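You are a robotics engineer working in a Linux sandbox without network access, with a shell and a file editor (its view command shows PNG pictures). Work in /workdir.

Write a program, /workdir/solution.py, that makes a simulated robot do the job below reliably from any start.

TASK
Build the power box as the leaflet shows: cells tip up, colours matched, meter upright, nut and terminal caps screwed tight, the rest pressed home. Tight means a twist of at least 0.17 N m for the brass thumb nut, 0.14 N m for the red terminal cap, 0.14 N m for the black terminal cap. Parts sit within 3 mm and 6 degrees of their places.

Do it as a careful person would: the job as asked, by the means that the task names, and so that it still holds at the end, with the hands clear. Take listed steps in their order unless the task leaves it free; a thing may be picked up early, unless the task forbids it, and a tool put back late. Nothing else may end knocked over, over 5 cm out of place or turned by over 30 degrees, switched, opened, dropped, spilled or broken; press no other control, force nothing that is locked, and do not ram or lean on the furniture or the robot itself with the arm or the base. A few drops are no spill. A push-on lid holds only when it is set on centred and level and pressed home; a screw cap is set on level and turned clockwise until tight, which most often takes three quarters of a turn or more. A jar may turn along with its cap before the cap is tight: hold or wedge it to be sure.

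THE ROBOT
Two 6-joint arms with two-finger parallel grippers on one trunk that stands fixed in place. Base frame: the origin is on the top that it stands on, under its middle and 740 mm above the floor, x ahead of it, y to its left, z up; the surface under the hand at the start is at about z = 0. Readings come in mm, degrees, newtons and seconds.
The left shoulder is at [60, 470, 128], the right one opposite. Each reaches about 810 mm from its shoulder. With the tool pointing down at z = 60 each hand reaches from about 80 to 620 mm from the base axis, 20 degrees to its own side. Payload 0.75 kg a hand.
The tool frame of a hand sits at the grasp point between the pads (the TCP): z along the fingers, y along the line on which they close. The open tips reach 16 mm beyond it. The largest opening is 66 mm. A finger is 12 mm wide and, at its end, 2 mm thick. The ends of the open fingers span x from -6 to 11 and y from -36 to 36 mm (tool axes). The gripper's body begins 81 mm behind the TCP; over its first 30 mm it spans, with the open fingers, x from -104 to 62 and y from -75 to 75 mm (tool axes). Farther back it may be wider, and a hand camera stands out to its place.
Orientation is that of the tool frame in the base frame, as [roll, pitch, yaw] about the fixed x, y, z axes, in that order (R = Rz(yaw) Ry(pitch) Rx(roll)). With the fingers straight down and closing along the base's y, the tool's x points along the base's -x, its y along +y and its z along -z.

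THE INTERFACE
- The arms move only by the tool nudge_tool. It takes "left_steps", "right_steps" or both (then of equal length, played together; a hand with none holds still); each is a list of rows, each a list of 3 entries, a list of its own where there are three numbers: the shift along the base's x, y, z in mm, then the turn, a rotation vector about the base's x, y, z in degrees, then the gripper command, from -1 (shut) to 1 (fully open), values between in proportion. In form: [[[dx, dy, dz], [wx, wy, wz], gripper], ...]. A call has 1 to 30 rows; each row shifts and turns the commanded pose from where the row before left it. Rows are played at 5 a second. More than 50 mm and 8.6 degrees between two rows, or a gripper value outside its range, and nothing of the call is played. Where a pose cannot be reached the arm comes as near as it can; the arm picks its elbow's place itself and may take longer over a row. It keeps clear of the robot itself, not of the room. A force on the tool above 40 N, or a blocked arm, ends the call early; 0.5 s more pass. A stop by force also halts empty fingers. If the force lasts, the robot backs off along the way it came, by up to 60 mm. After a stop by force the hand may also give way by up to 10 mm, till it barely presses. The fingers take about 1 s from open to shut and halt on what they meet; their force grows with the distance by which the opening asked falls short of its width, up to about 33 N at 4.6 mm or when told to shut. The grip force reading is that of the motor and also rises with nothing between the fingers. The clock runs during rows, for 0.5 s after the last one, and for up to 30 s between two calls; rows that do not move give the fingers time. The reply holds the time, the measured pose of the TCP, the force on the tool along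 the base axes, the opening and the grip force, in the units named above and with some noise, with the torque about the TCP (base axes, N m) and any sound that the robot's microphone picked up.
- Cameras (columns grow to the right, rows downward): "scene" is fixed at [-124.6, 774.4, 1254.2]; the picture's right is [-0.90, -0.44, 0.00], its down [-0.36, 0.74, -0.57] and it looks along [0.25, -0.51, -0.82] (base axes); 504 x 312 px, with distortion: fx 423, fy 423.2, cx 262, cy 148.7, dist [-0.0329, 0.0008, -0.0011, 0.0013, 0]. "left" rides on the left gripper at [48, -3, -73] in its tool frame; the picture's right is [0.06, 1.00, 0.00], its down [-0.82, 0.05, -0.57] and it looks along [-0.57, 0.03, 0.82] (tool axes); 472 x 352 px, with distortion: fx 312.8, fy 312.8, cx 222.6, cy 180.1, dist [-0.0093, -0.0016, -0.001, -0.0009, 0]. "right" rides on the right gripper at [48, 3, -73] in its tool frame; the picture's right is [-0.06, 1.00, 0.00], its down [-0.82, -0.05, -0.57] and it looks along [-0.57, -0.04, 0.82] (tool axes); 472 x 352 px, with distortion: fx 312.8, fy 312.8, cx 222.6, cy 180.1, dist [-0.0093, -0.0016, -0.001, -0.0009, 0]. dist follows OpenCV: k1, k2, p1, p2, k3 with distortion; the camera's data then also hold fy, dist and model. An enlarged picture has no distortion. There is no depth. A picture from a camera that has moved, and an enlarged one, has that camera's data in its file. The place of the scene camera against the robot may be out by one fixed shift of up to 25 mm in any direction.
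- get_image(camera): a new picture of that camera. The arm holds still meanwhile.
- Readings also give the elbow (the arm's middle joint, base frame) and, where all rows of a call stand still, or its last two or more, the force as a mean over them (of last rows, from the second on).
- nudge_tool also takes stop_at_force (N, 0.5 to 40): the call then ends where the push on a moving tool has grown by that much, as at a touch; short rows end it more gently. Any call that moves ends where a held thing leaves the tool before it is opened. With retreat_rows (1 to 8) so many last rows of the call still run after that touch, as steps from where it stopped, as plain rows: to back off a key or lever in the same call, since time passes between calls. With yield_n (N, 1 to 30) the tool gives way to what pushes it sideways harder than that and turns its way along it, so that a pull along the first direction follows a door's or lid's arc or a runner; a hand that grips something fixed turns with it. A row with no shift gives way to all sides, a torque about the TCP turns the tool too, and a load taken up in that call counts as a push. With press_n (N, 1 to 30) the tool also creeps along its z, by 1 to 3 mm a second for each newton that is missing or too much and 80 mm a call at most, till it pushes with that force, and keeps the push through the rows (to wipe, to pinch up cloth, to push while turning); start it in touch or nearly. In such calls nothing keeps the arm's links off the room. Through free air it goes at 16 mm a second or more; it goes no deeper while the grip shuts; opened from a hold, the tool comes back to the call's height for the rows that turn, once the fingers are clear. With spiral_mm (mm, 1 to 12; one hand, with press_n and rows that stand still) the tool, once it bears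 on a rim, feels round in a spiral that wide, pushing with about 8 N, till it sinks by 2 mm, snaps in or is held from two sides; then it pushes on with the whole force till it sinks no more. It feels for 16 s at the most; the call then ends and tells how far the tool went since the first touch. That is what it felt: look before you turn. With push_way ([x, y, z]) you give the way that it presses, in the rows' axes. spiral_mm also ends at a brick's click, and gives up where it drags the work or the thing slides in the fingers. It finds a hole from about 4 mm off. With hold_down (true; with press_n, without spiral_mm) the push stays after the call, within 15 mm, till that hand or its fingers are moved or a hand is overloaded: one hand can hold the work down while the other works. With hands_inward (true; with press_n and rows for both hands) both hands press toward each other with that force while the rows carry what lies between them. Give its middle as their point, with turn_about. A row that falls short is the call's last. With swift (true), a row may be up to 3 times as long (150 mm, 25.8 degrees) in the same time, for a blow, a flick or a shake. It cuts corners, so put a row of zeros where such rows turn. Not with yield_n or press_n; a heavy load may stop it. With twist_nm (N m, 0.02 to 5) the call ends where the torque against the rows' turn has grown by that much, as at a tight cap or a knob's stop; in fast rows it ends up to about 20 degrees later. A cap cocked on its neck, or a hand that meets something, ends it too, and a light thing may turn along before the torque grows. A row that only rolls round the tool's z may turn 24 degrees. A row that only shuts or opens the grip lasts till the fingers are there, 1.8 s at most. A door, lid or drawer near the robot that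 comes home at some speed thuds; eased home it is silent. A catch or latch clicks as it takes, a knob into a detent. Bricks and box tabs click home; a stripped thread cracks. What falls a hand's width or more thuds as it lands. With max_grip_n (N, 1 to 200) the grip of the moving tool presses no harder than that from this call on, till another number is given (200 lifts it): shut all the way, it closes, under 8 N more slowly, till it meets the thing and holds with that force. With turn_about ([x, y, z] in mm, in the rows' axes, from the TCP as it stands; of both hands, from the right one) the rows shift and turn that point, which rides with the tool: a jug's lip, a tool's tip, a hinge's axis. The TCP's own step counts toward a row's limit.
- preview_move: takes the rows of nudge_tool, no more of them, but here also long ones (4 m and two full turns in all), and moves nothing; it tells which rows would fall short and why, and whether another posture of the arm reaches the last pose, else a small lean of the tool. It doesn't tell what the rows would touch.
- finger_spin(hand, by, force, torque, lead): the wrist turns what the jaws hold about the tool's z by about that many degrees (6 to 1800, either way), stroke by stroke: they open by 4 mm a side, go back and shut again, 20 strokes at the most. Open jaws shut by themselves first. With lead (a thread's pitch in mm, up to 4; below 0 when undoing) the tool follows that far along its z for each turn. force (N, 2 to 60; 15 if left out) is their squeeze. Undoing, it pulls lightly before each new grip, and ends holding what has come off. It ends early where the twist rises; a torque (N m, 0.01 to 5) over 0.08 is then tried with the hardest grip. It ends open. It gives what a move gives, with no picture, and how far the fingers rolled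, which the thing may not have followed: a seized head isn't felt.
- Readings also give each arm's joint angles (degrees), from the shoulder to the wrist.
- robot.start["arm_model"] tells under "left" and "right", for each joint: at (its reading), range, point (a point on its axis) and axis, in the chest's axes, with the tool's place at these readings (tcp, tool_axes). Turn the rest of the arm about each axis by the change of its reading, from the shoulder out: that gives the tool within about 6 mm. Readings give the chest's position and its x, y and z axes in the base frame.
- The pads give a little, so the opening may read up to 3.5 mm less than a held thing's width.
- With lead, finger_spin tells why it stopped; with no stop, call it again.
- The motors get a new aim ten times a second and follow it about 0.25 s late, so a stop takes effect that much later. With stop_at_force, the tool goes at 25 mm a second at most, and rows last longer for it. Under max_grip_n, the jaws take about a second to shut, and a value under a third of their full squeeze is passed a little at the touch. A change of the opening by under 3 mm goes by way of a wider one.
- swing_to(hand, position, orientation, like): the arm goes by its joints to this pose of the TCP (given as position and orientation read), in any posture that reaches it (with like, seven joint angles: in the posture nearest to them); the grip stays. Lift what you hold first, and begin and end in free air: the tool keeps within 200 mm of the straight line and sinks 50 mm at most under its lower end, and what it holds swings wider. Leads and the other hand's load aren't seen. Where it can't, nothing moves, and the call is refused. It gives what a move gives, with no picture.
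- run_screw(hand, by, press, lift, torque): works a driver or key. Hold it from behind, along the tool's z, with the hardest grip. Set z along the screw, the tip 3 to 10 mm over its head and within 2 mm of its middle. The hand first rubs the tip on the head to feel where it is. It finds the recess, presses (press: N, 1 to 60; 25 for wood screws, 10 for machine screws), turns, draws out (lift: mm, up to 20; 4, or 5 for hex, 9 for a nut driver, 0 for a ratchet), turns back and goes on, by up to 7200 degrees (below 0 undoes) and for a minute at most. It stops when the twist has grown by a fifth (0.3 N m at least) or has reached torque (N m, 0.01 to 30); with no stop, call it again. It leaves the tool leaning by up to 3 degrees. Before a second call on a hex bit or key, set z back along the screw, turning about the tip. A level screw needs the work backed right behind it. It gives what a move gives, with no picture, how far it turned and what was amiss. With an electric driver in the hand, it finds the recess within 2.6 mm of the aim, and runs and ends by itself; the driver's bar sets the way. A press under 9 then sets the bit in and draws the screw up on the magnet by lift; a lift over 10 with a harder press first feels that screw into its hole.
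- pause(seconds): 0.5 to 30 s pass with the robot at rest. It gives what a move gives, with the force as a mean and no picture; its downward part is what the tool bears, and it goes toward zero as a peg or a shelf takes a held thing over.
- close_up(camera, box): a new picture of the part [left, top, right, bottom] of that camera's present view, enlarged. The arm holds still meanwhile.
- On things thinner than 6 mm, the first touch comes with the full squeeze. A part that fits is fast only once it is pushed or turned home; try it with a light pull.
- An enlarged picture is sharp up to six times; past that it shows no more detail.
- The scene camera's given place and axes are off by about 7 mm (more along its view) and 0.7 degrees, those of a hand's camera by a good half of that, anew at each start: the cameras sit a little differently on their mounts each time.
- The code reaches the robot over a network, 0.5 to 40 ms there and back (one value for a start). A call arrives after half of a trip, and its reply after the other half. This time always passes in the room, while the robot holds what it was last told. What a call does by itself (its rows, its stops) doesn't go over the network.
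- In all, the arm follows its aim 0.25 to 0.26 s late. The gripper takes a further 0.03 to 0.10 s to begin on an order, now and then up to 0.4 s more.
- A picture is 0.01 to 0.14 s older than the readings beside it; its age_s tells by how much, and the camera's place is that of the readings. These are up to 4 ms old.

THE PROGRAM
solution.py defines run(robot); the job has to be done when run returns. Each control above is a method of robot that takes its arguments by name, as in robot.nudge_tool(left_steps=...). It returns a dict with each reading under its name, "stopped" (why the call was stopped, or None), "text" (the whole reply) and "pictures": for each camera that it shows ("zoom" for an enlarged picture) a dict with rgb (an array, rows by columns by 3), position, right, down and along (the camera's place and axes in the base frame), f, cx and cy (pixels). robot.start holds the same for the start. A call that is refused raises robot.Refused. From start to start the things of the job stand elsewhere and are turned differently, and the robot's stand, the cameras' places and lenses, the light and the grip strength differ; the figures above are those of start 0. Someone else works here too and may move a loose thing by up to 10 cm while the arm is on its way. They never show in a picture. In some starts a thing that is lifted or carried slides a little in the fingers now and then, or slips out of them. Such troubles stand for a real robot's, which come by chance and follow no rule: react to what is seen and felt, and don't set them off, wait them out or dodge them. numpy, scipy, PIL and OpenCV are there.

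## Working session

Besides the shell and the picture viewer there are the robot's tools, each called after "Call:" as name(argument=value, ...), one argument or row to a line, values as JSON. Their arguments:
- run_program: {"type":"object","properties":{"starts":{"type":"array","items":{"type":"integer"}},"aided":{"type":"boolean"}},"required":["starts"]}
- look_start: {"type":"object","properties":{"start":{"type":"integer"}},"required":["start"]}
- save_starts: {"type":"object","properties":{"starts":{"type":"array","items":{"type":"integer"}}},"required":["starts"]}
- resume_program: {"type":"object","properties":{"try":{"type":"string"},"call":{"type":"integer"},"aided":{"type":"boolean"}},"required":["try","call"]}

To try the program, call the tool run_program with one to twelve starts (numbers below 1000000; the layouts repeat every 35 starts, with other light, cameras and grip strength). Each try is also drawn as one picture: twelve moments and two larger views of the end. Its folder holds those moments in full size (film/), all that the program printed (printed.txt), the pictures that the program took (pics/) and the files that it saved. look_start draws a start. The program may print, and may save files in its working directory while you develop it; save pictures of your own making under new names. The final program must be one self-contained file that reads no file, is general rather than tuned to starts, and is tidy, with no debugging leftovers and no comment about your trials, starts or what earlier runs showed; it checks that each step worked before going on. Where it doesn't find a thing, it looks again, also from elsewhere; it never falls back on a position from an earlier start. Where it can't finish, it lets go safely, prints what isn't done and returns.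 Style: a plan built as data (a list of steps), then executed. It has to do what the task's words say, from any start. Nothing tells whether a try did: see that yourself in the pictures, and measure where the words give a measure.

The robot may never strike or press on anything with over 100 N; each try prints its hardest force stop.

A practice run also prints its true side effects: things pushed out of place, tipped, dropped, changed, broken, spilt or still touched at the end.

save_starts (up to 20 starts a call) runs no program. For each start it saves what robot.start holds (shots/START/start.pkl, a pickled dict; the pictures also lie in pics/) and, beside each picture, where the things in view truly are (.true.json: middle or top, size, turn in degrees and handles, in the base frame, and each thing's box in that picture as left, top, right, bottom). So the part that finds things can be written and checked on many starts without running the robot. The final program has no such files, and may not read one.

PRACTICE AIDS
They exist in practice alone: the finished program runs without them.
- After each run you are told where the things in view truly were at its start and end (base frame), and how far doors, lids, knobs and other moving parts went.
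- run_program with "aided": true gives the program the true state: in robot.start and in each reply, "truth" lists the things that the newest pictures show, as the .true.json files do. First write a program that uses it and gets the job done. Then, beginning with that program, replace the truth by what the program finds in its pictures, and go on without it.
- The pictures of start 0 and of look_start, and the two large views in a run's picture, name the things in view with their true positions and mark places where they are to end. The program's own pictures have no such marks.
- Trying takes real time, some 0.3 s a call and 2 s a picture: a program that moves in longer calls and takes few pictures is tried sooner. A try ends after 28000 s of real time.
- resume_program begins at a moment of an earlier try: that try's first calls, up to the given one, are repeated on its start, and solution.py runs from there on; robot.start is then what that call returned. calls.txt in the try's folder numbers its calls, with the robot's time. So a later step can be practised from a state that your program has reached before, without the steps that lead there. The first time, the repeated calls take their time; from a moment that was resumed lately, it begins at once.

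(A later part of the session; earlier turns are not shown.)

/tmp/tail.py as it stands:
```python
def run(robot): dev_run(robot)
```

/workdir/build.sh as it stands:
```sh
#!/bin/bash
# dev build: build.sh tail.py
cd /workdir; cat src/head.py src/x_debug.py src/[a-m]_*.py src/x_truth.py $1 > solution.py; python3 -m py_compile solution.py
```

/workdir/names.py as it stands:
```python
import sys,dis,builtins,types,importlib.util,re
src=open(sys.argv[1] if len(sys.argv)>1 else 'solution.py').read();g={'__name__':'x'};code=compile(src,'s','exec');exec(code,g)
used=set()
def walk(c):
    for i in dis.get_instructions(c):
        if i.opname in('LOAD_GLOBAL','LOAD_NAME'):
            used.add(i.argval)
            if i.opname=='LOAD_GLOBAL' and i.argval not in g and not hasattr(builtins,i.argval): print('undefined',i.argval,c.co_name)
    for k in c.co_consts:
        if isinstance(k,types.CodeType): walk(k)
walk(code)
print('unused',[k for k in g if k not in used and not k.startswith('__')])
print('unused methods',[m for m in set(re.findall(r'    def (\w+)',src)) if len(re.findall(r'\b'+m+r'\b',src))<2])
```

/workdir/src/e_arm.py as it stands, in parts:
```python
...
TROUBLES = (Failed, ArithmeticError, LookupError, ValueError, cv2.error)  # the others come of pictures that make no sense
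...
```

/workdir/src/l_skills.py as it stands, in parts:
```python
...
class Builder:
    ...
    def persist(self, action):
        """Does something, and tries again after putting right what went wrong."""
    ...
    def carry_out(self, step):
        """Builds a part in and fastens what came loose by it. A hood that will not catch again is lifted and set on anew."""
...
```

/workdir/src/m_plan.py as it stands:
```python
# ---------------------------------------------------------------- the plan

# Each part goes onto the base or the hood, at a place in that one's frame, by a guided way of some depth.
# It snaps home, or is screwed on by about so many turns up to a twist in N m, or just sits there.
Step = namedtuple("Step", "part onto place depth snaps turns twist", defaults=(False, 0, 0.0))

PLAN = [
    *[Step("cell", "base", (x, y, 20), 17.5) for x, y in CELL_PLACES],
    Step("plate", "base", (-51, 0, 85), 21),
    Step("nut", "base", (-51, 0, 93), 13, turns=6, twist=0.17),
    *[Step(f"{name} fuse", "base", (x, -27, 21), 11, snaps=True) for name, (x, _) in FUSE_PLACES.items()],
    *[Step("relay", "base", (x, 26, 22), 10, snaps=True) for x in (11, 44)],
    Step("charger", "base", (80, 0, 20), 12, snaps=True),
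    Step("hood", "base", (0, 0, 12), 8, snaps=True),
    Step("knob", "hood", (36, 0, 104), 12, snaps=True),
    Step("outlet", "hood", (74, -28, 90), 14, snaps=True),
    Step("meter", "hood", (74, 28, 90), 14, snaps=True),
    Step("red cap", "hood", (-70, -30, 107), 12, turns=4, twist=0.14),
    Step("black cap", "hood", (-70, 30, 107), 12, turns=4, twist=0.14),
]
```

```bash
cd /workdir && sed -n 1,290p src/l_skills.py
```

```text
# ---------------------------------------------------------------- taking, carrying and laying down

class Handler:
    def __init__(self, bench, scout):
        self.bench, self.scout, self.shunned, self.latest, self.portraits = bench, scout, [], None, []

    def locate(self, arm, thing):
        """Checks a loose part from close by; tells whether it lies about as was thought."""
        others, before = self.bench.bodies(thing), thing.T
        self.scout.confirm(thing, [Chart(arm.look(thing.middle, 2 * thing.shape.radius + 40), others)], [], others, 12)
        change = change_between(before, thing.T, thing.shape.middle)
        return norm(change[:3]) < 12 and norm(change[3:]) < 12

    def pick(self, thing, leg):
        """Grips a part; tells False if it lies otherwise than the leg was planned for."""
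        arm, bench = leg.arm, self.bench
        arm.grip = min(leg.width + 12, WIDEST)
        self.shunned.append((arm, thing.T @ leg.pick))
        bench.travel(arm, arm.joints_for(bench.hover(arm, thing.T @ leg.pick, 40)), rest=1)
        if not self.locate(arm, thing):
            self.shunned.pop()
            return False
        goal = thing.T @ leg.pick
        goal = shift(z=max(0.0, -lowest_point(goal))) @ goal
        arm.follow(arm.line(bench.hover(arm, goal, 30)))
        arm.follow(arm.line(goal @ shift(z=-1)), pace=0.3)
        arm.settle(goal, 0.9, 1.5, 1.2, PAD)
        others = bench.bodies(thing)
        chart = Chart(arm.look(thing.middle, 2 * thing.shape.radius + 6), others)
        found = examine([chart], thing.kind, thing.T, others, 2)
        LOG("  between view", chart.view.number, found.score, found.share, change_between(thing.T, found.T, thing.shape.middle))  #DBG
        FIT(chart.view, thing.kind, found.T)  #DBG
        if found.score < 0.25:
            raise Failed(f"the {thing.kind.name} is not between the fingers")
        thing.T = found.T @ leg.pick @ inv(leg.release)
        arm.open(0)
        LOG("  gripped", arm.opening, "of", leg.width)  #DBG
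        if not -4.5 < arm.opening - leg.width < 2:
            arm.open(min(leg.width + 12, WIDEST))
            raise Failed(f"the fingers missed the {thing.kind.name}")
        self.shunned.pop()
        slip = change_between(np.eye(4), inv(thing.T @ leg.release) @ arm.tool_at(chart.view.q), PAD)
        arm.held, arm.hold, arm.bite = thing, inv(leg.release @ moved(np.eye(4), PAD, slip * [1, 0, 1, 0, 1, 0])), arm.opening
        self.portraits = [Portrait(chart.view, thing.shape, thing.T, others)]
        return True

    def gauge(self, arm):
        """Measures how the part sits in the fingers, in which it may have slid or swivelled; tells whether that worked."""
        thing, shape, others = arm.held, arm.held.shape, self.bench.bodies()
        view = arm.look(apply(arm.tool @ arm.hold, shape.middle), 2 * shape.radius + 14)
        guess, grip = arm.tool @ arm.hold, arm.tool @ pose(swing(EZ, SIGHT), PAD)
        T, likeness = trace(self.portraits, view, guess, grip, others)
        LOG("  gauge view", view.number, likeness, change_between(inv(grip) @ guess, inv(grip) @ T, apply(inv(arm.hold), PAD)))  #DBG
        if shape.radius > 45:
            found = fit([view], shape, T, spread(1, 0.7), others, reaches=(10, 6, 3))
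            T, likeness = found.T, max(likeness, found.score)
        if thing.kind.dial:
            T = fit([view], shape, dialled(view, thing.kind, T), spread(0.1, (0.1, 0.1, 3), T), others, reaches=(6, 3)).T
        FIT(view, thing.kind, T)  #DBG
        if likeness < 0.24:
            return False
        arm.hold, self.portraits[1:] = inv(arm.tool) @ T, [Portrait(view, shape, T, others)]
        return True

    def withdraw(self, arm, distance):
        """Lifts a hand that has a load, and draws an empty one back."""
        way = EZ if arm.held else -arm.tool[:3, 2]
        stations = arm.line(shift(*(way * distance)) @ arm.tool)
        arm.follow(stations[:1] + [q for q in stations[1:] if arm.leeway(q) > -6], 0.3)

    def put(self, arm, target):
        """Lays the held part down on the table; by feel, if it is not held as the target needs it."""
        thing, bench = arm.held, self.bench
        bench.travel(arm, arm.joints_for(bench.hover(arm, target @ inv(arm.hold), 25)), 1, arm.line(shift(z=25) @ arm.tool))
        if self.gauge(arm) and norm(gap(arm.tool @ arm.hold, target)[1]) < 15:
            goal = target @ inv(arm.hold)
            arm.follow(arm.line(shift(z=7) @ goal), pace=0.3)
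            arm.settle(goal, 5, 2, 0.6, apply(arm.hold, thing.shape.middle), sinking=True)
            arm.sink(arm.tool[2, 3] - goal[2, 3] + 3)
        else:
            thing.plain = False
            while lowest_point(arm.tool) > 6 and arm.sink(6):
                pass
        thing.T = pose(target[:3, :3], [*(arm.tool @ arm.hold)[:2, 3], target[2, 3]])
        LOG("  put", PS(arm.tool @ arm.hold), PS(target))  #DBG
        arm.release(12)
        self.withdraw(arm, 40)

    def lay_aside(self, arm):
        """Lays the held part down where its present hold allows it: flat if that can be done."""
        thing, choices, cloud = arm.held, [], self.bench.cloud()
        spins = [pose(rz(spin)) for spin in range(0, 360, 30 if thing.kind.round else thing.kind.period)]
        for (place, room), yaw in itertools.product(free_places(self.bench, thing), range(0, 360, 30)):
            down = pose(rz(yaw) @ DOWN, [*place, 0])
            targets = [(200, shift(z=-lowest_point(down, arm.load)) @ down @ arm.hold)]
            targets += [(40 * (R is not UPRIGHT), thing.kind.resting(rz(yaw) @ R, *place) @ spin) for R in thing.kind.stands for spin in spins]
            for toll, target in targets:
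                tool = target @ inv(arm.hold)
                q = arm.joints_for(tool)
                if arm.leeway(q) > 5 and lowest_point(tool) > -1 and abs(tool[2, 1]) < 0.3 and tool[2, 2] < -0.4 and trunk_room(tool) > 20:
                    choices.append((toll + angle(tool[:3, 2], -EZ) + 900 / room + np.abs(q - arm.q).max() / 10, target))
        for _, target in sorted(choices, key=lambda choice: choice[0]):
            if self.bench.room(cloud, target @ inv(arm.hold), arm.opening + 12) > 5:
                return self.put(arm, target)
        raise Failed(f"there is no place to lay the {thing.kind.name} down")

    def move(self, thing, places):
        """Sets out to carry a part to the first of some poses that one hold can reach; tells whether there was one."""
        for place in places:
            leg = next_leg(self.bench, thing, place, self.shunned)
            if leg.last:
                if self.pick(thing, leg):
                    self.put(leg.arm, place)
                return True
        return False

    def make_room(self, thing, goal, cost):
        """Moves a neighbour aside that hinders the taking of a part; tells whether it did."""
        bench = self.bench
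        near = {other: other.shape.distance(apply(inv(other.T), [thing.middle]))[0] for other in bench.standing(thing)
                if other.kind.grips and not other.carrier}
        for other in sorted((other for other in near if near[other] < 130), key=near.get)[:3]:
            if next_leg(bench, thing, goal, self.shunned, [other]).cost + 2 * LEG_COST < cost:
                if self.move(other, places_aside(bench, other, thing)):
                    return True
        return False

    def clear_site(self, site):
        """Moves a loose part away that would be hard to take once its carrier is in place; tells whether it did."""
        bench, later, carrier = self.bench, copy.copy(self.bench), Thing(site.kind, site.frame)
        later.things = [thing for thing in bench.things if thing.kind is not site.kind] + [carrier]
        for step in (step for step in PLAN if step.onto == site.step.part):
            for thing in (thing for thing in self.scout.ranked(step.part) if thing.carrier is None):
                goal = site.frame @ shift(*step.place)
                later.clear_around(thing, 12)
                if next_leg(later, thing, goal, (), [carrier]).cost + LEG_COST < next_leg(later, thing, goal).cost:
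                    bench.clear_around(thing, 12)
                    places = sorted(free_places(bench, thing), key=lambda entry: -entry[1])
                    if self.move(thing, [thing.kind.resting(thing.T[:3, :3], *place) for place, _ in places]):
                        return True
        return False

    def fetch(self, site):
        """Gets a part into a hand that can bring it to its place, changing the grip on the table if need be."""
        name = site.step.part
        for _ in range(9):
            if self.clear_site(site):
                continue
            loose = [thing for thing in self.scout.ranked(name) if thing.carrier is None]
            if not loose:
                self.scout.search(name)
                continue
            thing = min(loose, key=lambda thing: (thing is not self.latest, thing.T[2, 2] < 0.9, -self.bench.elbow_room(thing)))
            self.latest = thing
            if not thing.plain and thing.kind in SMALL:
                self.scout.study(thing)
            self.bench.clear_around(thing, 12)
            leg = next_leg(self.bench, thing, site.frame, self.shunned)
            if leg.cost > 3.5 * LEG_COST and self.make_room(thing, site.frame, leg.cost):
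                continue
            if leg.arm is None:
                self.bench.clear_around(thing, 35)
                raise Failed(f"no hand can take the {name} to its place")
            if thing.shape is HOOD and leg.last:
                site.come_over(leg.arm, shift(z=25) @ site.frame @ leg.release)
            if self.pick(thing, leg):
                if leg.last:
                    return leg.arm
                self.put(leg.arm, leg.target)
        raise Failed(f"no good hold of the {name} was got")


# ---------------------------------------------------------------- fitting a part into its place

class Site:
    """The place of one part in the box. Heights count from where the part is home."""

    def __init__(self, handler, step):
        self.handler, self.bench, self.step = handler, handler.bench, step
        self.carrier, self.kind = self.bench.named(step.onto)[0], KINDS[step.part]
        self.thing, self.arm, self.fitter, self.grasp = None, None, None, None
        self.sounds_before, self.turned, self.sure = 0, 0.0, False

    @property
    def frame(self):
        return self.carrier.T @ shift(*self.step.place)

    def offset(self):
        return inv(self.frame) @ self.arm.tool @ self.arm.hold

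    def height(self):
        return self.offset()[2, 3]

    def tool(self, height, aside=(0, 0)):
        return self.frame @ shift(*aside, height) @ inv(self.arm.hold)

    def latched(self):
        return self.step.snaps and "snap" in self.arm.heard[self.sounds_before:]

    def sight(self, strict=False, height=None):
        """Measures where the base or the hood is, as this hand's camera has it; by the part too, if its height is given."""
        arm, carrier = self.arm, self.carrier
        view, (shape, floor) = arm.look(), (LID, 12) if carrier.shape is HOOD else (BASE, 0)
        level = rz(heading(carrier.T[:, 0]))
        guess = pose(level, [*(self.frame[:3, 3] - level @ self.step.place)[:2], floor])
        others = self.bench.bodies(carrier) + ([(arm.held.shape, arm.tool @ arm.hold)] if arm.held else [])
        if height is not None:
            shape = Shape(*shape.prisms, *self.kind.shape.placed(*self.step.place + height * EZ))
            others = self.bench.bodies(carrier, self.thing)
        found = fit([view], shape, guess, spread((3, 3, 1), (0.3, 0.3, 1.5)), others)
        if found.score < 0.45:
            start = max((slid(view, shape, guess @ pose(rz(turn)), 12, others) for turn in (-4, -2, 0, 2, 4)),
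                        key=lambda start: start[1])[0]
            again = fit([view], shape, guess, spread((10, 10, 1), (0.3, 0.3, 4)), others, start=start)
            found = max(found, again, key=lambda found: found.score)
        LOG("  sight view", view.number, found.score, found.count, change_between(carrier.T, found.T, self.step.place), PS(found.T))  #DBG
        FIT(view, carrier.kind, found.T)  #DBG
        if found.count > 40 and found.score > 0.3:
            carrier.T = found.T
        elif found.count > 40 and strict:
            raise Lost(carrier, "has been moved")

    def come_over(self, arm, tool, first=()):
        """Goes to a tool pose over the box, making sure from a safe height that the box is still there."""
        self.arm, q = arm, arm.joints_for(tool)
        for high in raised(arm, q, apply(self.carrier.T, self.carrier.shape.high)[2] + 12)[-1:]:
            self.bench.travel(arm, high, 1, first)
            before, first = self.carrier.T, ()
            self.sight(strict=True)
            q = arm.joints_for(self.carrier.T @ inv(before) @ tool)
        self.bench.travel(arm, q, 1, first)
        self.sight(strict=True)

    def insert(self, arm):
        """Taps the held part down where its hole most likely is, till it goes in and home."""
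        self.arm, step, scale, taps = arm, self.step, max(1.0, self.kind.shape.radius / 55), []
        self.approach()
        for _ in range(12):
            self.measure()
            if norm(rotvec(self.offset())) > 9 or norm(self.offset()[:2, 3]) > 12:
                self.approach()
                self.measure()
            point, (aside, rim) = arm.hold[:3, 3], self.next_tap(taps, scale)
            level = min(self.height(), step.depth)
            arm.settle(self.tool(level, aside), 0.55 * scale, 1, 1.2 / scale, point, sinking=True)
            LOG("  over", PS(self.offset()), aside, rim)  #DBG
            WITNESS(self, arm, "over")  #DBG
            self.sounds_before = len(arm.heard)
            arm.sink(self.height() - level + 5)
            if self.height() > level - 3.5:
                arm.push(4, point)
            LOG("  SUNK", step.part, len(taps), step.depth - self.height(), PS(self.offset()))  #DBG
            taps.append((*self.offset()[:3, 3], self.height() < rim))
            if self.height() < rim and self.seat(point, rim):
                break
            arm.sink(min(self.height() - step.depth - 5, -5))
        else:
            raise Failed(f"the {step.part} did not go in")
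        self.turned, self.sure = 0.0, (self.latched() or step.twist > 0) and self.aligned(self.offset())
        self.thing, self.fitter, self.grasp = arm.held, arm, inv(arm.hold)
        self.thing.own, self.thing.carrier, self.thing.score = shift(*step.place), self.carrier, 1.0
        arm.release(4)
        self.handler.withdraw(arm, 45)

    def approach(self):
        arm, depth = self.arm, self.step.depth
        self.check_hold()
        self.come_over(arm, self.bench.hover(arm, self.tool(depth), 25), arm.line(shift(z=25) @ arm.tool))
        self.handler.gauge(arm)
        self.check_hold()
        arm.follow(arm.line(self.tool(max(self.height() - 4, depth + 15))))
        arm.follow(arm.line(self.tool(depth + 7)), pace=0.3)

    def measure(self):
        if not self.handler.gauge(self.arm):
            raise Failed(f"the {self.step.part} has turned in the fingers")
        self.sight()

    def check_hold(self):
        room = self.bench.room(self.bench.cloud(), self.tool(max(0, self.step.depth - 6)), self.arm.opening)
        if room < -4 or self.arm.leeway(self.arm.joints_for(self.tool(0))) < -6 or self.tool(0)[2, 2] > -0.3:
            raise Failed(f"the {self.step.part} cannot be brought to its place as it is held")

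    def next_tap(self, taps, scale):
        """From where the taps ended and whether they were pushed on: the likeliest place of the hole, and the height
        under which the part is in it. A part that lands too high is farther from the camera than was thought."""
        ray = (inv(self.frame) @ self.arm.tool)[:3, :3] @ SIGHT
        excess = np.clip(max([height for _, _, height, _ in taps], default=0) - self.step.depth - 0.5, 0, 3.5)
        rim = self.step.depth + 0.7 * excess - (1.2 if self.step.snaps else 3)
        places = square(0, 18, 0.25).reshape(-1, 2)
```

```bash
cd /workdir && sed -n 291,540p src/l_skills.py; cat src/head.py src/x_debug.py src/x_truth.py
```

```text
        odds = (1 + (norm(places) ** 2 - 0.5 * (places @ unit(ray[:2])) ** 2) / 3) ** -2.5
        places = places * scale - 0.5 * excess * ray[:2]
        for x, y, height, pushed in taps:
            odds *= 1 - (0.5 if pushed else 0.88 * (height > rim)) * np.exp(-(norm(places - [x, y]) / (1.05 * scale)) ** 4)
        return places[odds.argmax()], rim

    def seat(self, point, rim):
        """Pushes the part on, harder where it halts too early; tells whether it got as far as it should."""
        arm, step, force, entry = self.arm, self.step, 4.0, self.offset()[:2, 3]
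        while force < (16 if step.snaps and self.height() < rim - 3 else 8) and not (self.latched() and self.height() < 4):
            before, aside = self.height(), np.clip(self.offset()[:2, 3], entry - 1, entry + 1)
            arm.push(force, point, self.tool(max(0, before - 5), aside) if before > 3 and not step.twist else None)
            LOG("  pushed", force, PS(self.offset()), arm.bearing())  #DBG
            if arm.stopped or self.height() < -4:
                break
            if self.height() > before - 1:
                force += 3.5 if step.snaps or (self.height() > 6 and not step.twist) else np.inf
        arm.send([arm.q])
        self.measure()
        LOG("  entered", PS(self.offset()), arm.heard[self.sounds_before:])  #DBG
        WITNESS(self, arm, "in")  #DBG
        if self.latched():
            return self.height() < step.depth - 3
        level = angle(self.offset()[:3, 2], EZ) < (4.5 if step.snaps else 15)
        return level and self.height() < (rim if step.twist else 5) and norm(self.offset()[:2, 3]) < 8

    def inspect(self):
        """The pose of the fitted part, counted from home; None if it does not show there."""
        self.sight()
        shape, others = self.kind.shape, self.bench.bodies(self.thing)
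        view = self.arm.look(self.thing.middle, 2 * shape.radius + 25)
        found = max((fit([view], shape, self.frame @ shift(z=height), spread((0.2, 0.2, 3), 4), others, reaches=(12, 7, 4), ground=None)
                     for height in np.arange(0, self.step.depth + 1, 3)), key=lambda found: found.score)
        T = found.T
        if self.kind.dial:
            T = fit([view], shape, dialled(view, self.kind, T), spread(0.3, (0.3, 0.3, 3), T), others, reaches=(6, 3)).T
        LOG("  INSPECT", self.step.part, "view", view.number, found.score, found.count, PS(inv(self.frame) @ T))  #DBG
        FIT(view, self.kind, T)  #DBG
        WITNESS(self, self.arm, "after")  #DBG
        return inv(self.frame) @ T if found.score > 0.27 else None

    def press(self):
        """Presses on the part's top with the shut fingers."""
        arm, top = self.arm, apply(self.frame, self.kind.shape.high[2] * EZ)
        tip = TIP_CORNERS.mean(0) - 4 * EX * np.clip(5 * arm.tool[2, 0], -1, 1)
        tool = pose(arm.tool[:3, :3], top - arm.tool[:3, :3] @ tip)
        arm.follow(arm.line(shift(z=20) @ tool), pace=0.5)
        arm.open(0)
        arm.follow(arm.line(shift(z=10) @ tool), pace=0.4)
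        arm.settle(tool, 1.2, 2, 3, tip, sinking=True)
        self.sounds_before = len(arm.heard)
        arm.sink(arm.tool[2, 3] - tool[2, 3] + 2)
        for force in (6, 11, 15):
            if not self.latched():
                arm.push(force, tip)
        LOG("  PRESSED", self.step.part, apply(arm.tool, tip) - top, arm.heard[self.sounds_before:])  #DBG
        arm.send([arm.q])
        self.handler.withdraw(arm, 35)

    def upright(self, arm, height, roll):
        """Joint positions with the fingers around the part's rim, as straight down as the arm's reach allows."""
        point = apply(self.frame, self.kind.grips[0].point + EZ * height)
        tools = [pose(rot(arm.outward(point) * lean) @ DOWN, point) @ shift(z=5.5 - TIP) for lean in np.arange(0, 8, 0.25)]
        q = arm.joints_for(np.array(tools))
        return np.append(q[np.argmax(np.minimum(q[:, 2], JOINT_LOW[2])), :5], roll)

    def screw(self):
        """Turns a nut or cap down its thread, stroke by stroke, till it is tight. One that binds early is backed off."""
        arm = max(self.bench.arms, key=lambda arm: 10 * (arm is self.arm) - max(norm(self.frame[:3, 3] - SHOULDER[arm.hand]), 480))
        arm.grip = width = self.kind.grips[0].width + 8
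        height = max(0.0, self.step.turns - self.turned) * THREAD_PITCH
        self.come_over(arm, arm.tool_at(self.upright(arm, height + 25, -160)))
        arm.follow([self.upright(arm, height + 20, -160)])
        arm.follow([self.upright(arm, height + 1, -160)], pace=0.3)
        for stroke in range(16):
            self.sight(height=height)
            arm.settle(arm.tool_at(self.upright(arm, height, arm.q[5])), 0.9, 1.2, 0.9, 10 * EZ, tries=5)
            arm.open(0)
            if abs(arm.opening - width + 9) > 3.5:
                arm.open(width)
                raise Failed(f"the fingers missed the {self.step.part}")
            arm.push(1.5, 10 * EZ, rows=1)
            start, tight = arm.q[5], self.wind()
            if tight and stroke < 6 and self.turned + (arm.q[5] - start) / 360 < self.step.turns - 1.2:
                LOG("  BINDS", self.turned, arm.q[5] - start)  #DBG
                tight = not arm.roll(start - 5 - arm.aim[5])
            self.turned += (arm.q[5] - start) / 360
            height = max(0.0, self.step.turns - self.turned) * THREAD_PITCH
            LOG("  stroke", stroke, arm.q[5] - start, "w", arm.opening, "Mz", arm.torque[2], "turned", self.turned, apply(inv(self.frame), arm.tool[:3, 3]))  #DBG
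            if arm.torque[2] > 0.1:
                arm.send([arm.q])
            arm.open(width)
            WITNESS(self, arm, "stroke")  #DBG
            if tight:
                return self.handler.withdraw(arm, 40)
            arm.roll(-163 - arm.q[5])
        raise Failed(f"the {self.step.part} did not get tight")

    def wind(self):
        """One stroke: fast while the thread runs free, and by small steps once it grips. Tells whether it is tight."""
        arm, twists, need = self.arm, [], self.step.twist
        while arm.aim[5] < 158:
            if not twists or (len(twists) > 3 and max(twists[-3:]) < 0.1):
                twists = [0.0]
                arm.roll(163 - arm.aim[5], twist_nm=0.06)
                continue
            arm.roll(8)
            twists.append((arm.torque[2] + np.radians(arm.aim[5] - arm.q[5]) * STIFFNESS[5]) / 2)
            LOG("   twist", arm.q[5], arm.torque[2], np.radians(arm.aim[5] - arm.q[5]) * STIFFNESS[5])  #DBG
            if np.mean(twists[-2:]) > 1.6 * need + 0.06 or (len(twists) > 8 and min(twists[-8:]) > need + 0.06):
                return True
        return False

    def build(self):
        """Fits the part unless it is in already, screws or presses it home as need be, and makes sure that it is."""
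        step = self.step
        if self.thing is None:
            self.insert(next((arm for arm in self.bench.arms if arm.held), None) or self.handler.fetch(self))
        else:
            self.sure = False
            self.go_back()
        if self.kind.shape is HOOD:
            return self.press()
        height = 0.0 if self.sure else self.check(step.depth)
        if step.twist:
            self.screw()
            if self.turned < step.turns - 1.2:
                self.check(3)
        elif not self.latched() and (step.snaps or height > 3):
            self.press()
            self.check(step.depth if self.latched() else -np.inf if step.snaps else 3)

    def check(self, most):
        """The height of the part. Where a glance does not show it in its place, at most so high, it is studied.
        One that is amiss counts as loose again."""
        thing, offset = self.thing, self.inspect()
        if offset is None or offset[2, 3] > most or not self.aligned(offset):
            self.loosen()
            self.handler.scout.study(thing, self.carrier)
            offset = inv(self.frame) @ thing.T
            LOG("  CHECKED", PS(offset))  #DBG
            if offset[2, 3] > max(most, 2.5) or norm(offset[:2, 3]) > 3.5 or not self.aligned(offset):
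                raise Amiss(f"the {self.step.part} does not sit in its place")
            self.thing, thing.own, thing.carrier = thing, shift(*self.step.place), self.carrier
            self.go_back()
        return offset[2, 3]

    def loosen(self):
        self.thing.own, self.thing.carrier, self.thing.plain = self.thing.T, None, True
        self.handler.latest, self.thing = self.thing, None

    def aligned(self, offset):
        return angle(offset[:3, 2], EZ) < 14 and (self.kind.shape is not METER or abs(heading(offset[:, 0])) < 5)

    def go_back(self):
        self.fitter.grip = 40
        self.come_over(self.fitter, self.bench.hover(self.fitter, self.frame @ self.grasp, 45))


class Builder:
    def __init__(self, robot):
        self.heard, self.sites, self.unheard = [], [], 0
        self.arms = [Arm(robot, hand, self.heard) for hand in HANDS]
        self.bench = Bench(self.arms)
        self.scout = Scout(self.bench, Counter([step.part for step in PLAN] + ["base", "tray"]))
        self.handler = Handler(self.bench, self.scout)

    def prepare(self):
        for arm in self.arms:
            arm.follow([arm.home])
            arm.parked = True
        self.scout.take_stock()

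    def persist(self, action):
        """Does something, and tries again after putting right what went wrong."""
        trouble = None
        for _ in range(9):
            try:
                if trouble:
                    self.recover(trouble)
                return action()
            except TROUBLES as error:
                trouble = error
                LOG("TROUBLE", error, "" if isinstance(error, Failed) else "CRASH " + __import__("traceback").format_exc())  #DBG
        raise trouble

    def recover(self, trouble):
        for arm in self.arms:
            if not arm.parked and lowest_point(arm.tool, arm.load) < 150:
                if not arm.held and arm.grip < arm.opening - 3:
                    arm.release(8)
                self.handler.withdraw(arm, 35)
        if self.handler.latest and not isinstance(trouble, Amiss):
            self.handler.latest.plain = False
        if isinstance(trouble, Lost):
            self.scout.recover(trouble.thing)
        else:
            for arm in self.arms:
                if arm.held:
                    self.handler.lay_aside(arm)

    def carry_out(self, step):
        """Builds a part in and fastens what came loose by it. A hood that will not catch again is lifted and set on anew."""
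        site = Site(self.handler, step)
        self.handler.shunned.clear()
        self.persist(site.build)
        self.sites.append(site)
        self.persist(self.refasten)
        if self.hood and self.open_catches() > 0:
            LOG("RESEAT")  #DBG
            self.hood.loosen()
            self.persist(self.hood.build)
        self.unheard += self.open_catches()

    @property
    def hood(self):
        return next((site for site in self.sites if site.kind.shape is HOOD), None)

    def open_catches(self):
        """How many of the parts that snap home have newly come loose, to judge by the sounds."""
        return sum(site.step.snaps for site in self.sites) - self.heard.count("snap") + self.heard.count("pop") - self.unheard

    def refasten(self):
        """Presses fitted parts home again till each catch that let go has been heard to take."""
        sites = [site for site in self.sites[::-1] if site.step.snaps]
        if self.hood:
            sites = [self.hood, *sites[:sites.index(self.hood) + 1]]
        for site in sites:
            if self.open_catches() > 0:
                site.go_back()
                site.press()

    def finish(self):
        """Presses the hood once more, since the work on top of it can loosen it."""
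        self.hood.go_back()
        self.hood.press()

    def stand_back(self):
        """Lays down what the hands still hold, and takes them clear of the work."""
        self.recover(None)
        for arm in self.arms:
            if not arm.parked:
                self.bench.travel(arm, arm.home)


import copy
import functools
import itertools
import math
import re
from collections import Counter, namedtuple

import cv2
import numpy as np
from scipy import ndimage
from scipy.optimize import least_squares
from scipy.spatial import cKDTree
from scipy.spatial.transform import Rotation

import time,pickle,re
np.set_printoptions(suppress=True,precision=2,linewidth=200)
DBG=dict(calls=0,t=0,views=0,quiet=False)
class Capped(BaseException): pass
def LOG(*a):
    if DBG['quiet']: return
    with open('log.txt','a') as f: print('%4d %6.1f'%(DBG['calls'],DBG['t']),*[round(float(x),2) if isinstance(x,float) else x for x in a],file=f)
def TRACE(arm,control,arguments):
    DBG['calls']+=1;DBG['t']=arm.reply['t']
    if DBG['calls']>DBG.get('cap',1e9): LOG('CAPPED');raise Capped
    extra=[l for l in arm.reply['text'].split('\n') if l.strip() and 'joints allow' not in l and not re.match(r'(t|left_[a-z_ ]+|right_[a-z_ ]+|chest \w+):',l)]
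    with open('trace.pkl','ab') as f: pickle.dump(dict(call=DBG['calls'],hand=arm.hand,control=control,args=arguments,aim=arm.aim.copy(),q=arm.q.copy(),held=arm.held and arm.held.kind.name,tag=DBG.get('tag'),reply={k:v for k,v in arm.reply.items() if k not in('pictures','truth')}),f)
    a={k:(len(v) if k.endswith('steps') else v) for k,v in arguments.items()}
    LOG('      >',control[:6],a,arm.tool[:3,3],'F',arm.force,'M',arm.reply[arm.hand+'_torque'],'w',arm.opening,arm.reply[arm.hand+'_grasp_force'],'STOP '+arm.reply['stopped'] if arm.reply['stopped'] else '',' / '.join(extra)[:400])
def KEEP(arm,view):
    DBG['calls']+=1;view.number=DBG['views'];DBG['views']+=1
    with open('views.pkl','ab') as f:
        pickle.dump(dict(png=cv2.imencode('.png',view.rgb)[1],f=view.f,cx=view.centre[0]+PIXEL_ORIGIN,cy=view.centre[1]+PIXEL_ORIGIN,right=view.read[:3,0],down=view.read[:3,1],along=view.read[:3,2],position=view.read[:3,3],q=view.q,opening=view.opening,hand=arm.hand,errors=arm.errors.copy(),given=arm.given_mount,bias=arm.bias,reading=view.reading,call=DBG['calls'],tag=DBG.get('tag')),f)
def PS(T):
    return '[%.1f %.1f %.1f | %.1f %.1f %.1f]'%(*T[:3,3],*Rotation.from_matrix(T[:3,:3]).as_euler('xyz',degrees=True))
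import warnings;warnings.filterwarnings('ignore','Gimbal')
def FIT(view,kind,T):
    if DBG['quiet']: return
    with open('fits.pkl','ab') as f: pickle.dump((view.number,kind.name,T),f)
NAMES={'power box base':'base','power box hood':'hood','battery cell':'cell','contact plate':'plate','brass thumb nut':'nut','finned charger':'charger','switch knob':'knob','charging outlet':'outlet','volt meter':'meter','red terminal cap':'red cap','black terminal cap':'black cap'}
def thing_from_truth(t):
    k=KINDS.get(NAMES.get(t['name'],t['name']))
    if k is None: return None
    R=rz(t['yaw'])@ry(t['tilt']);return Thing(k,pose(R,np.array(t['centre'])-R@k.shape.middle-[0,0,.5*(k.shape.high[2]%2>.5)]))
def dev_leaflet():
    return np.array([(495+z*.4,y,z) for y in range(-230,260,14) for z in range(0,260,14)],float)
class Spy:
    """keeps the newest truth"""
    def __init__(s,robot): s.robot=robot;s.start=robot.start;s.Refused=robot.Refused;DBG['truth']=robot.start.get('truth',[]);DBG['all']={}
    def __getattr__(s,n):
        def f(**k):
            r=getattr(s.robot,n)(**k)
            if r.get('truth'):
                DBG['truth']=r['truth']
                for t in r['truth']: DBG['all'][t['name'],tuple(t['centre'])]=t
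            return r
        return f
def TRUTH(arm,thing,carrier,place):
    arm and arm.look();T=[(thing_from_truth(t),t) for t in DBG['truth']]
    c=[x for x in T if x[0] and x[0].kind is carrier.kind];m=[x for x in T if x[0] and x[0].kind is thing.kind]
    if c and m:
        d=[(apply(inv(c[0][0].T),x[0].middle)-place-thing.shape.middle,x[1]) for x in m];d=min(d,key=lambda x:norm(x[0]))
        LOG('  TRUTH',thing.kind.name,d[0],'yaw',d[1]['yaw'],'tilt',d[1]['tilt'],d[1]['foot_top_z'],'carrier',c[0][1]['centre'],c[0][1]['yaw'])
def WITNESS(site,arm,tag):
    o=[a for a in site.bench.arms if a is not arm][0];thing=arm.held or site.thing
    if DBG.get('witness'):
        DBG['tag']='w'+tag;v=o.look(apply(site.frame,thing.shape.middle*.5),280 if thing.shape is HOOD else 170);DBG['tag']=None
        FIT(v,site.carrier.kind,site.carrier.T);FIT(v,thing.kind,arm.tool@arm.hold if arm.held else thing.T);LOG('  witness',tag,v.number)
    TRUTH(None,thing,site.carrier,site.step.place)
def dev_run(robot,run=None,call=None,upto=99,skip=0,hook=None,spare=550):
    import resource
    try: return dev_run2(robot,run,call,upto,skip,hook,spare)
    except Capped: print('capped')
    finally: LOG('USAGE',resource.getrusage(0).ru_maxrss//1000,'MB',time.process_time())
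def dev_run2(robot,run,call,upto,skip,hook,spare):
    if run: B,first=dev_resume(robot,run,call)
    else: B=Builder(Spy(robot));B.prepare();first=skip
    c0=DBG['calls'];DBG['cap']=c0+spare
    if hook: hook(B)
    for i,step in list(enumerate(PLAN))[first:upto]:
        CHECKPOINT(B,i);LOG('=====',i,step.part);DBG['cap']=min(DBG['calls']+450,c0+spare+60*(i-first+1))
        try: B.carry_out(step)
        except Failed as e:
            LOG('GAVE UP',e);print('gave up',step.part,e);return B
        except Exception:
            import traceback;LOG('CRASH',traceback.format_exc());print('crash',step.part,traceback.format_exc()[-300:])
            try: B.recover(None)
            except Exception: return B
            if step.part in('hood','plate'): return B
    CHECKPOINT(B,99);DBG['cap']+=100
    if upto>20: B.persist(B.finish)
    B.persist(B.stand_back);LOG('END',B.heard,B.unheard)
    return B
def CHECKPOINT(B,i):
    T=B.bench.things;ix=lambda t:None if t is None else T.index(t);arrays=lambda o:{k:v for k,v in vars(o).items() if isinstance(v,np.ndarray)}
    d=dict(step=i,calls=DBG['calls'],things=[{**{k:v for k,v in vars(t).items() if k not in('shape',)},'kind':t.kind.name,'carrier':ix(t.carrier)} for t in T],
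        arms=[{**{k:v for k,v in vars(a).items() if k not in('robot','lens','reply','heard')},'held':ix(a.held)} for a in B.arms],bench=arrays(B.bench),scout=arrays(B.scout),heard=list(B.heard),unheard=B.unheard,
        sites=[(PLAN.index(s.step),ix(s.thing),B.arms.index(s.fitter),s.grasp) for s in B.sites])
    with open('states.pkl','ab') as f: pickle.dump(d,f)
def each(path):
    try:
        f=open(path,'rb')
        while True: yield pickle.load(f)
    except (EOFError,FileNotFoundError): return
def dev_resume(robot,run,call):
    robot=Spy(robot);st=dict(robot.start)
    if 'left_position' not in st: st=robot.pause(seconds=.5);DBG['calls']+=1
    st['pictures']={h:robot.get_image(camera=h)['pictures'][h] for h in HANDS};robot.start=st;DBG['calls']+=2+call
    B=Builder(robot)
    d=[d for d in each(f'/workdir/runs/{run}/states.pkl') if d['calls']<=call][-1]
    T=B.bench.things=[Thing(KINDS[t['kind']],t['own']) for t in d['things']];get=lambda i:None if i is None else T[i]
    for t,s in zip(T,d['things']): vars(t).update(s,kind=t.kind,carrier=get(s['carrier']))
    for a,s in zip(B.arms,d['arms']): vars(a).update(s,held=get(s['held']));a.note(st)
    vars(B.bench).update(d['bench']);vars(B.scout).update(d['scout'])
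    B.heard[:]=d['heard'];B.unheard=d['unheard']
    for i,t,a,g in d['sites']:
        s=Site(B.handler,PLAN[i]);s.thing,s.arm,s.fitter,s.grasp=T[t],B.arms[a],B.arms[a],g;B.sites.append(s)
    return B,d['step']
def TELL(arm,*names):
    arm.look();LOG('  TELL',[(t['name'][-6:],t['centre'],t['yaw'],t['tilt'],t['foot_top_z']) for t in DBG['truth'] if any(n in t['name'] for n in names)])
```

```bash
cd /workdir && cat >> src/m_plan.py <<'EOF'

def run(robot):
    builder, done = Builder(robot), 0
    try:
        builder.persist(builder.prepare)
        for step in PLAN:
            builder.carry_out(step)
            done += 1
        builder.persist(builder.finish)
        print("The power box is built.")
    except TROUBLES as trouble:
        print(f"Stopped: {trouble}. Not done: " + ", ".join([step.part for step in PLAN[done:]] + ["the last press on the hood"]))
    try:
        builder.persist(builder.stand_back)
    except TROUBLES as trouble:
        print(f"The hands could not be taken back: {trouble}.")
EOF
./build.sh /tmp/tail.py && ./py names.py && sed -n 1,40p src/e_arm.py
```

```text
unused ['wrap', 'ON_BACK', 'ON_RIGHT', 'run', 'dev_leaflet', 'TELL']
unused methods ['__getattr__']
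# ---------------------------------------------------------------- one arm with its gripper and camera

ROW_SHIFT, ROW_TURN = 46.0, 8.2
PARKED = np.array([0.0, -12, 95, -15, 90, 90])           # the left arm out of the way, its camera facing the work
LAG = np.array([0.14, 0.22, 0.37, 0.17, 0.17, 0.17])     # a moving joint without load stops this short of its aim
STICK = np.array([0.18, 0.15, 0.2, 0.22, 0.3, 0.27])     # a joint at rest needs its aim this much farther away
SCATTER = np.array([0.1, 0.12, 0.14, 0.12, 0.15, 0.17])  # and lands this far from where it should
STIFFNESS = np.array([43, 200, 227, 78, 37, 10.4])       # N m for each radian that a joint is off its aim


class Failed(Exception):
    """A step did not work this time."""


class Amiss(Failed):
    """A part has been seen to sit badly."""


class Lost(Failed):
    """A thing is no longer where it was known to be."""

    def __init__(self, thing, how):
        super().__init__(f"the {thing.kind.name} {how}")
        self.thing = thing


TROUBLES = (Failed, ArithmeticError, LookupError, ValueError, cv2.error)  # the others come of pictures that make no sense


class Arm:
    """Poses are true ones: errors holds what corrects the joint readings, the tool and the camera's mount."""

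    def __init__(self, robot, hand, heard):
        self.robot, self.hand, self.side = robot, hand, 1 if hand == "left" else -1
        self.errors, self.gains, self.grip = np.zeros(18), np.ones(3), WIDEST
        self.held, self.hold, self.bite, self.heard = None, None, 0.0, heard
        self.home, self.parked, self.wall = PARKED * [self.side, 1, 1, self.side, 1, self.side], False, 100.0
        self.note(robot.start)
        self.aim, self.axis = self.q.copy(), self.order(self.q)[:3, 2]
        self.lens = View(robot.start["pictures"][hand])
```

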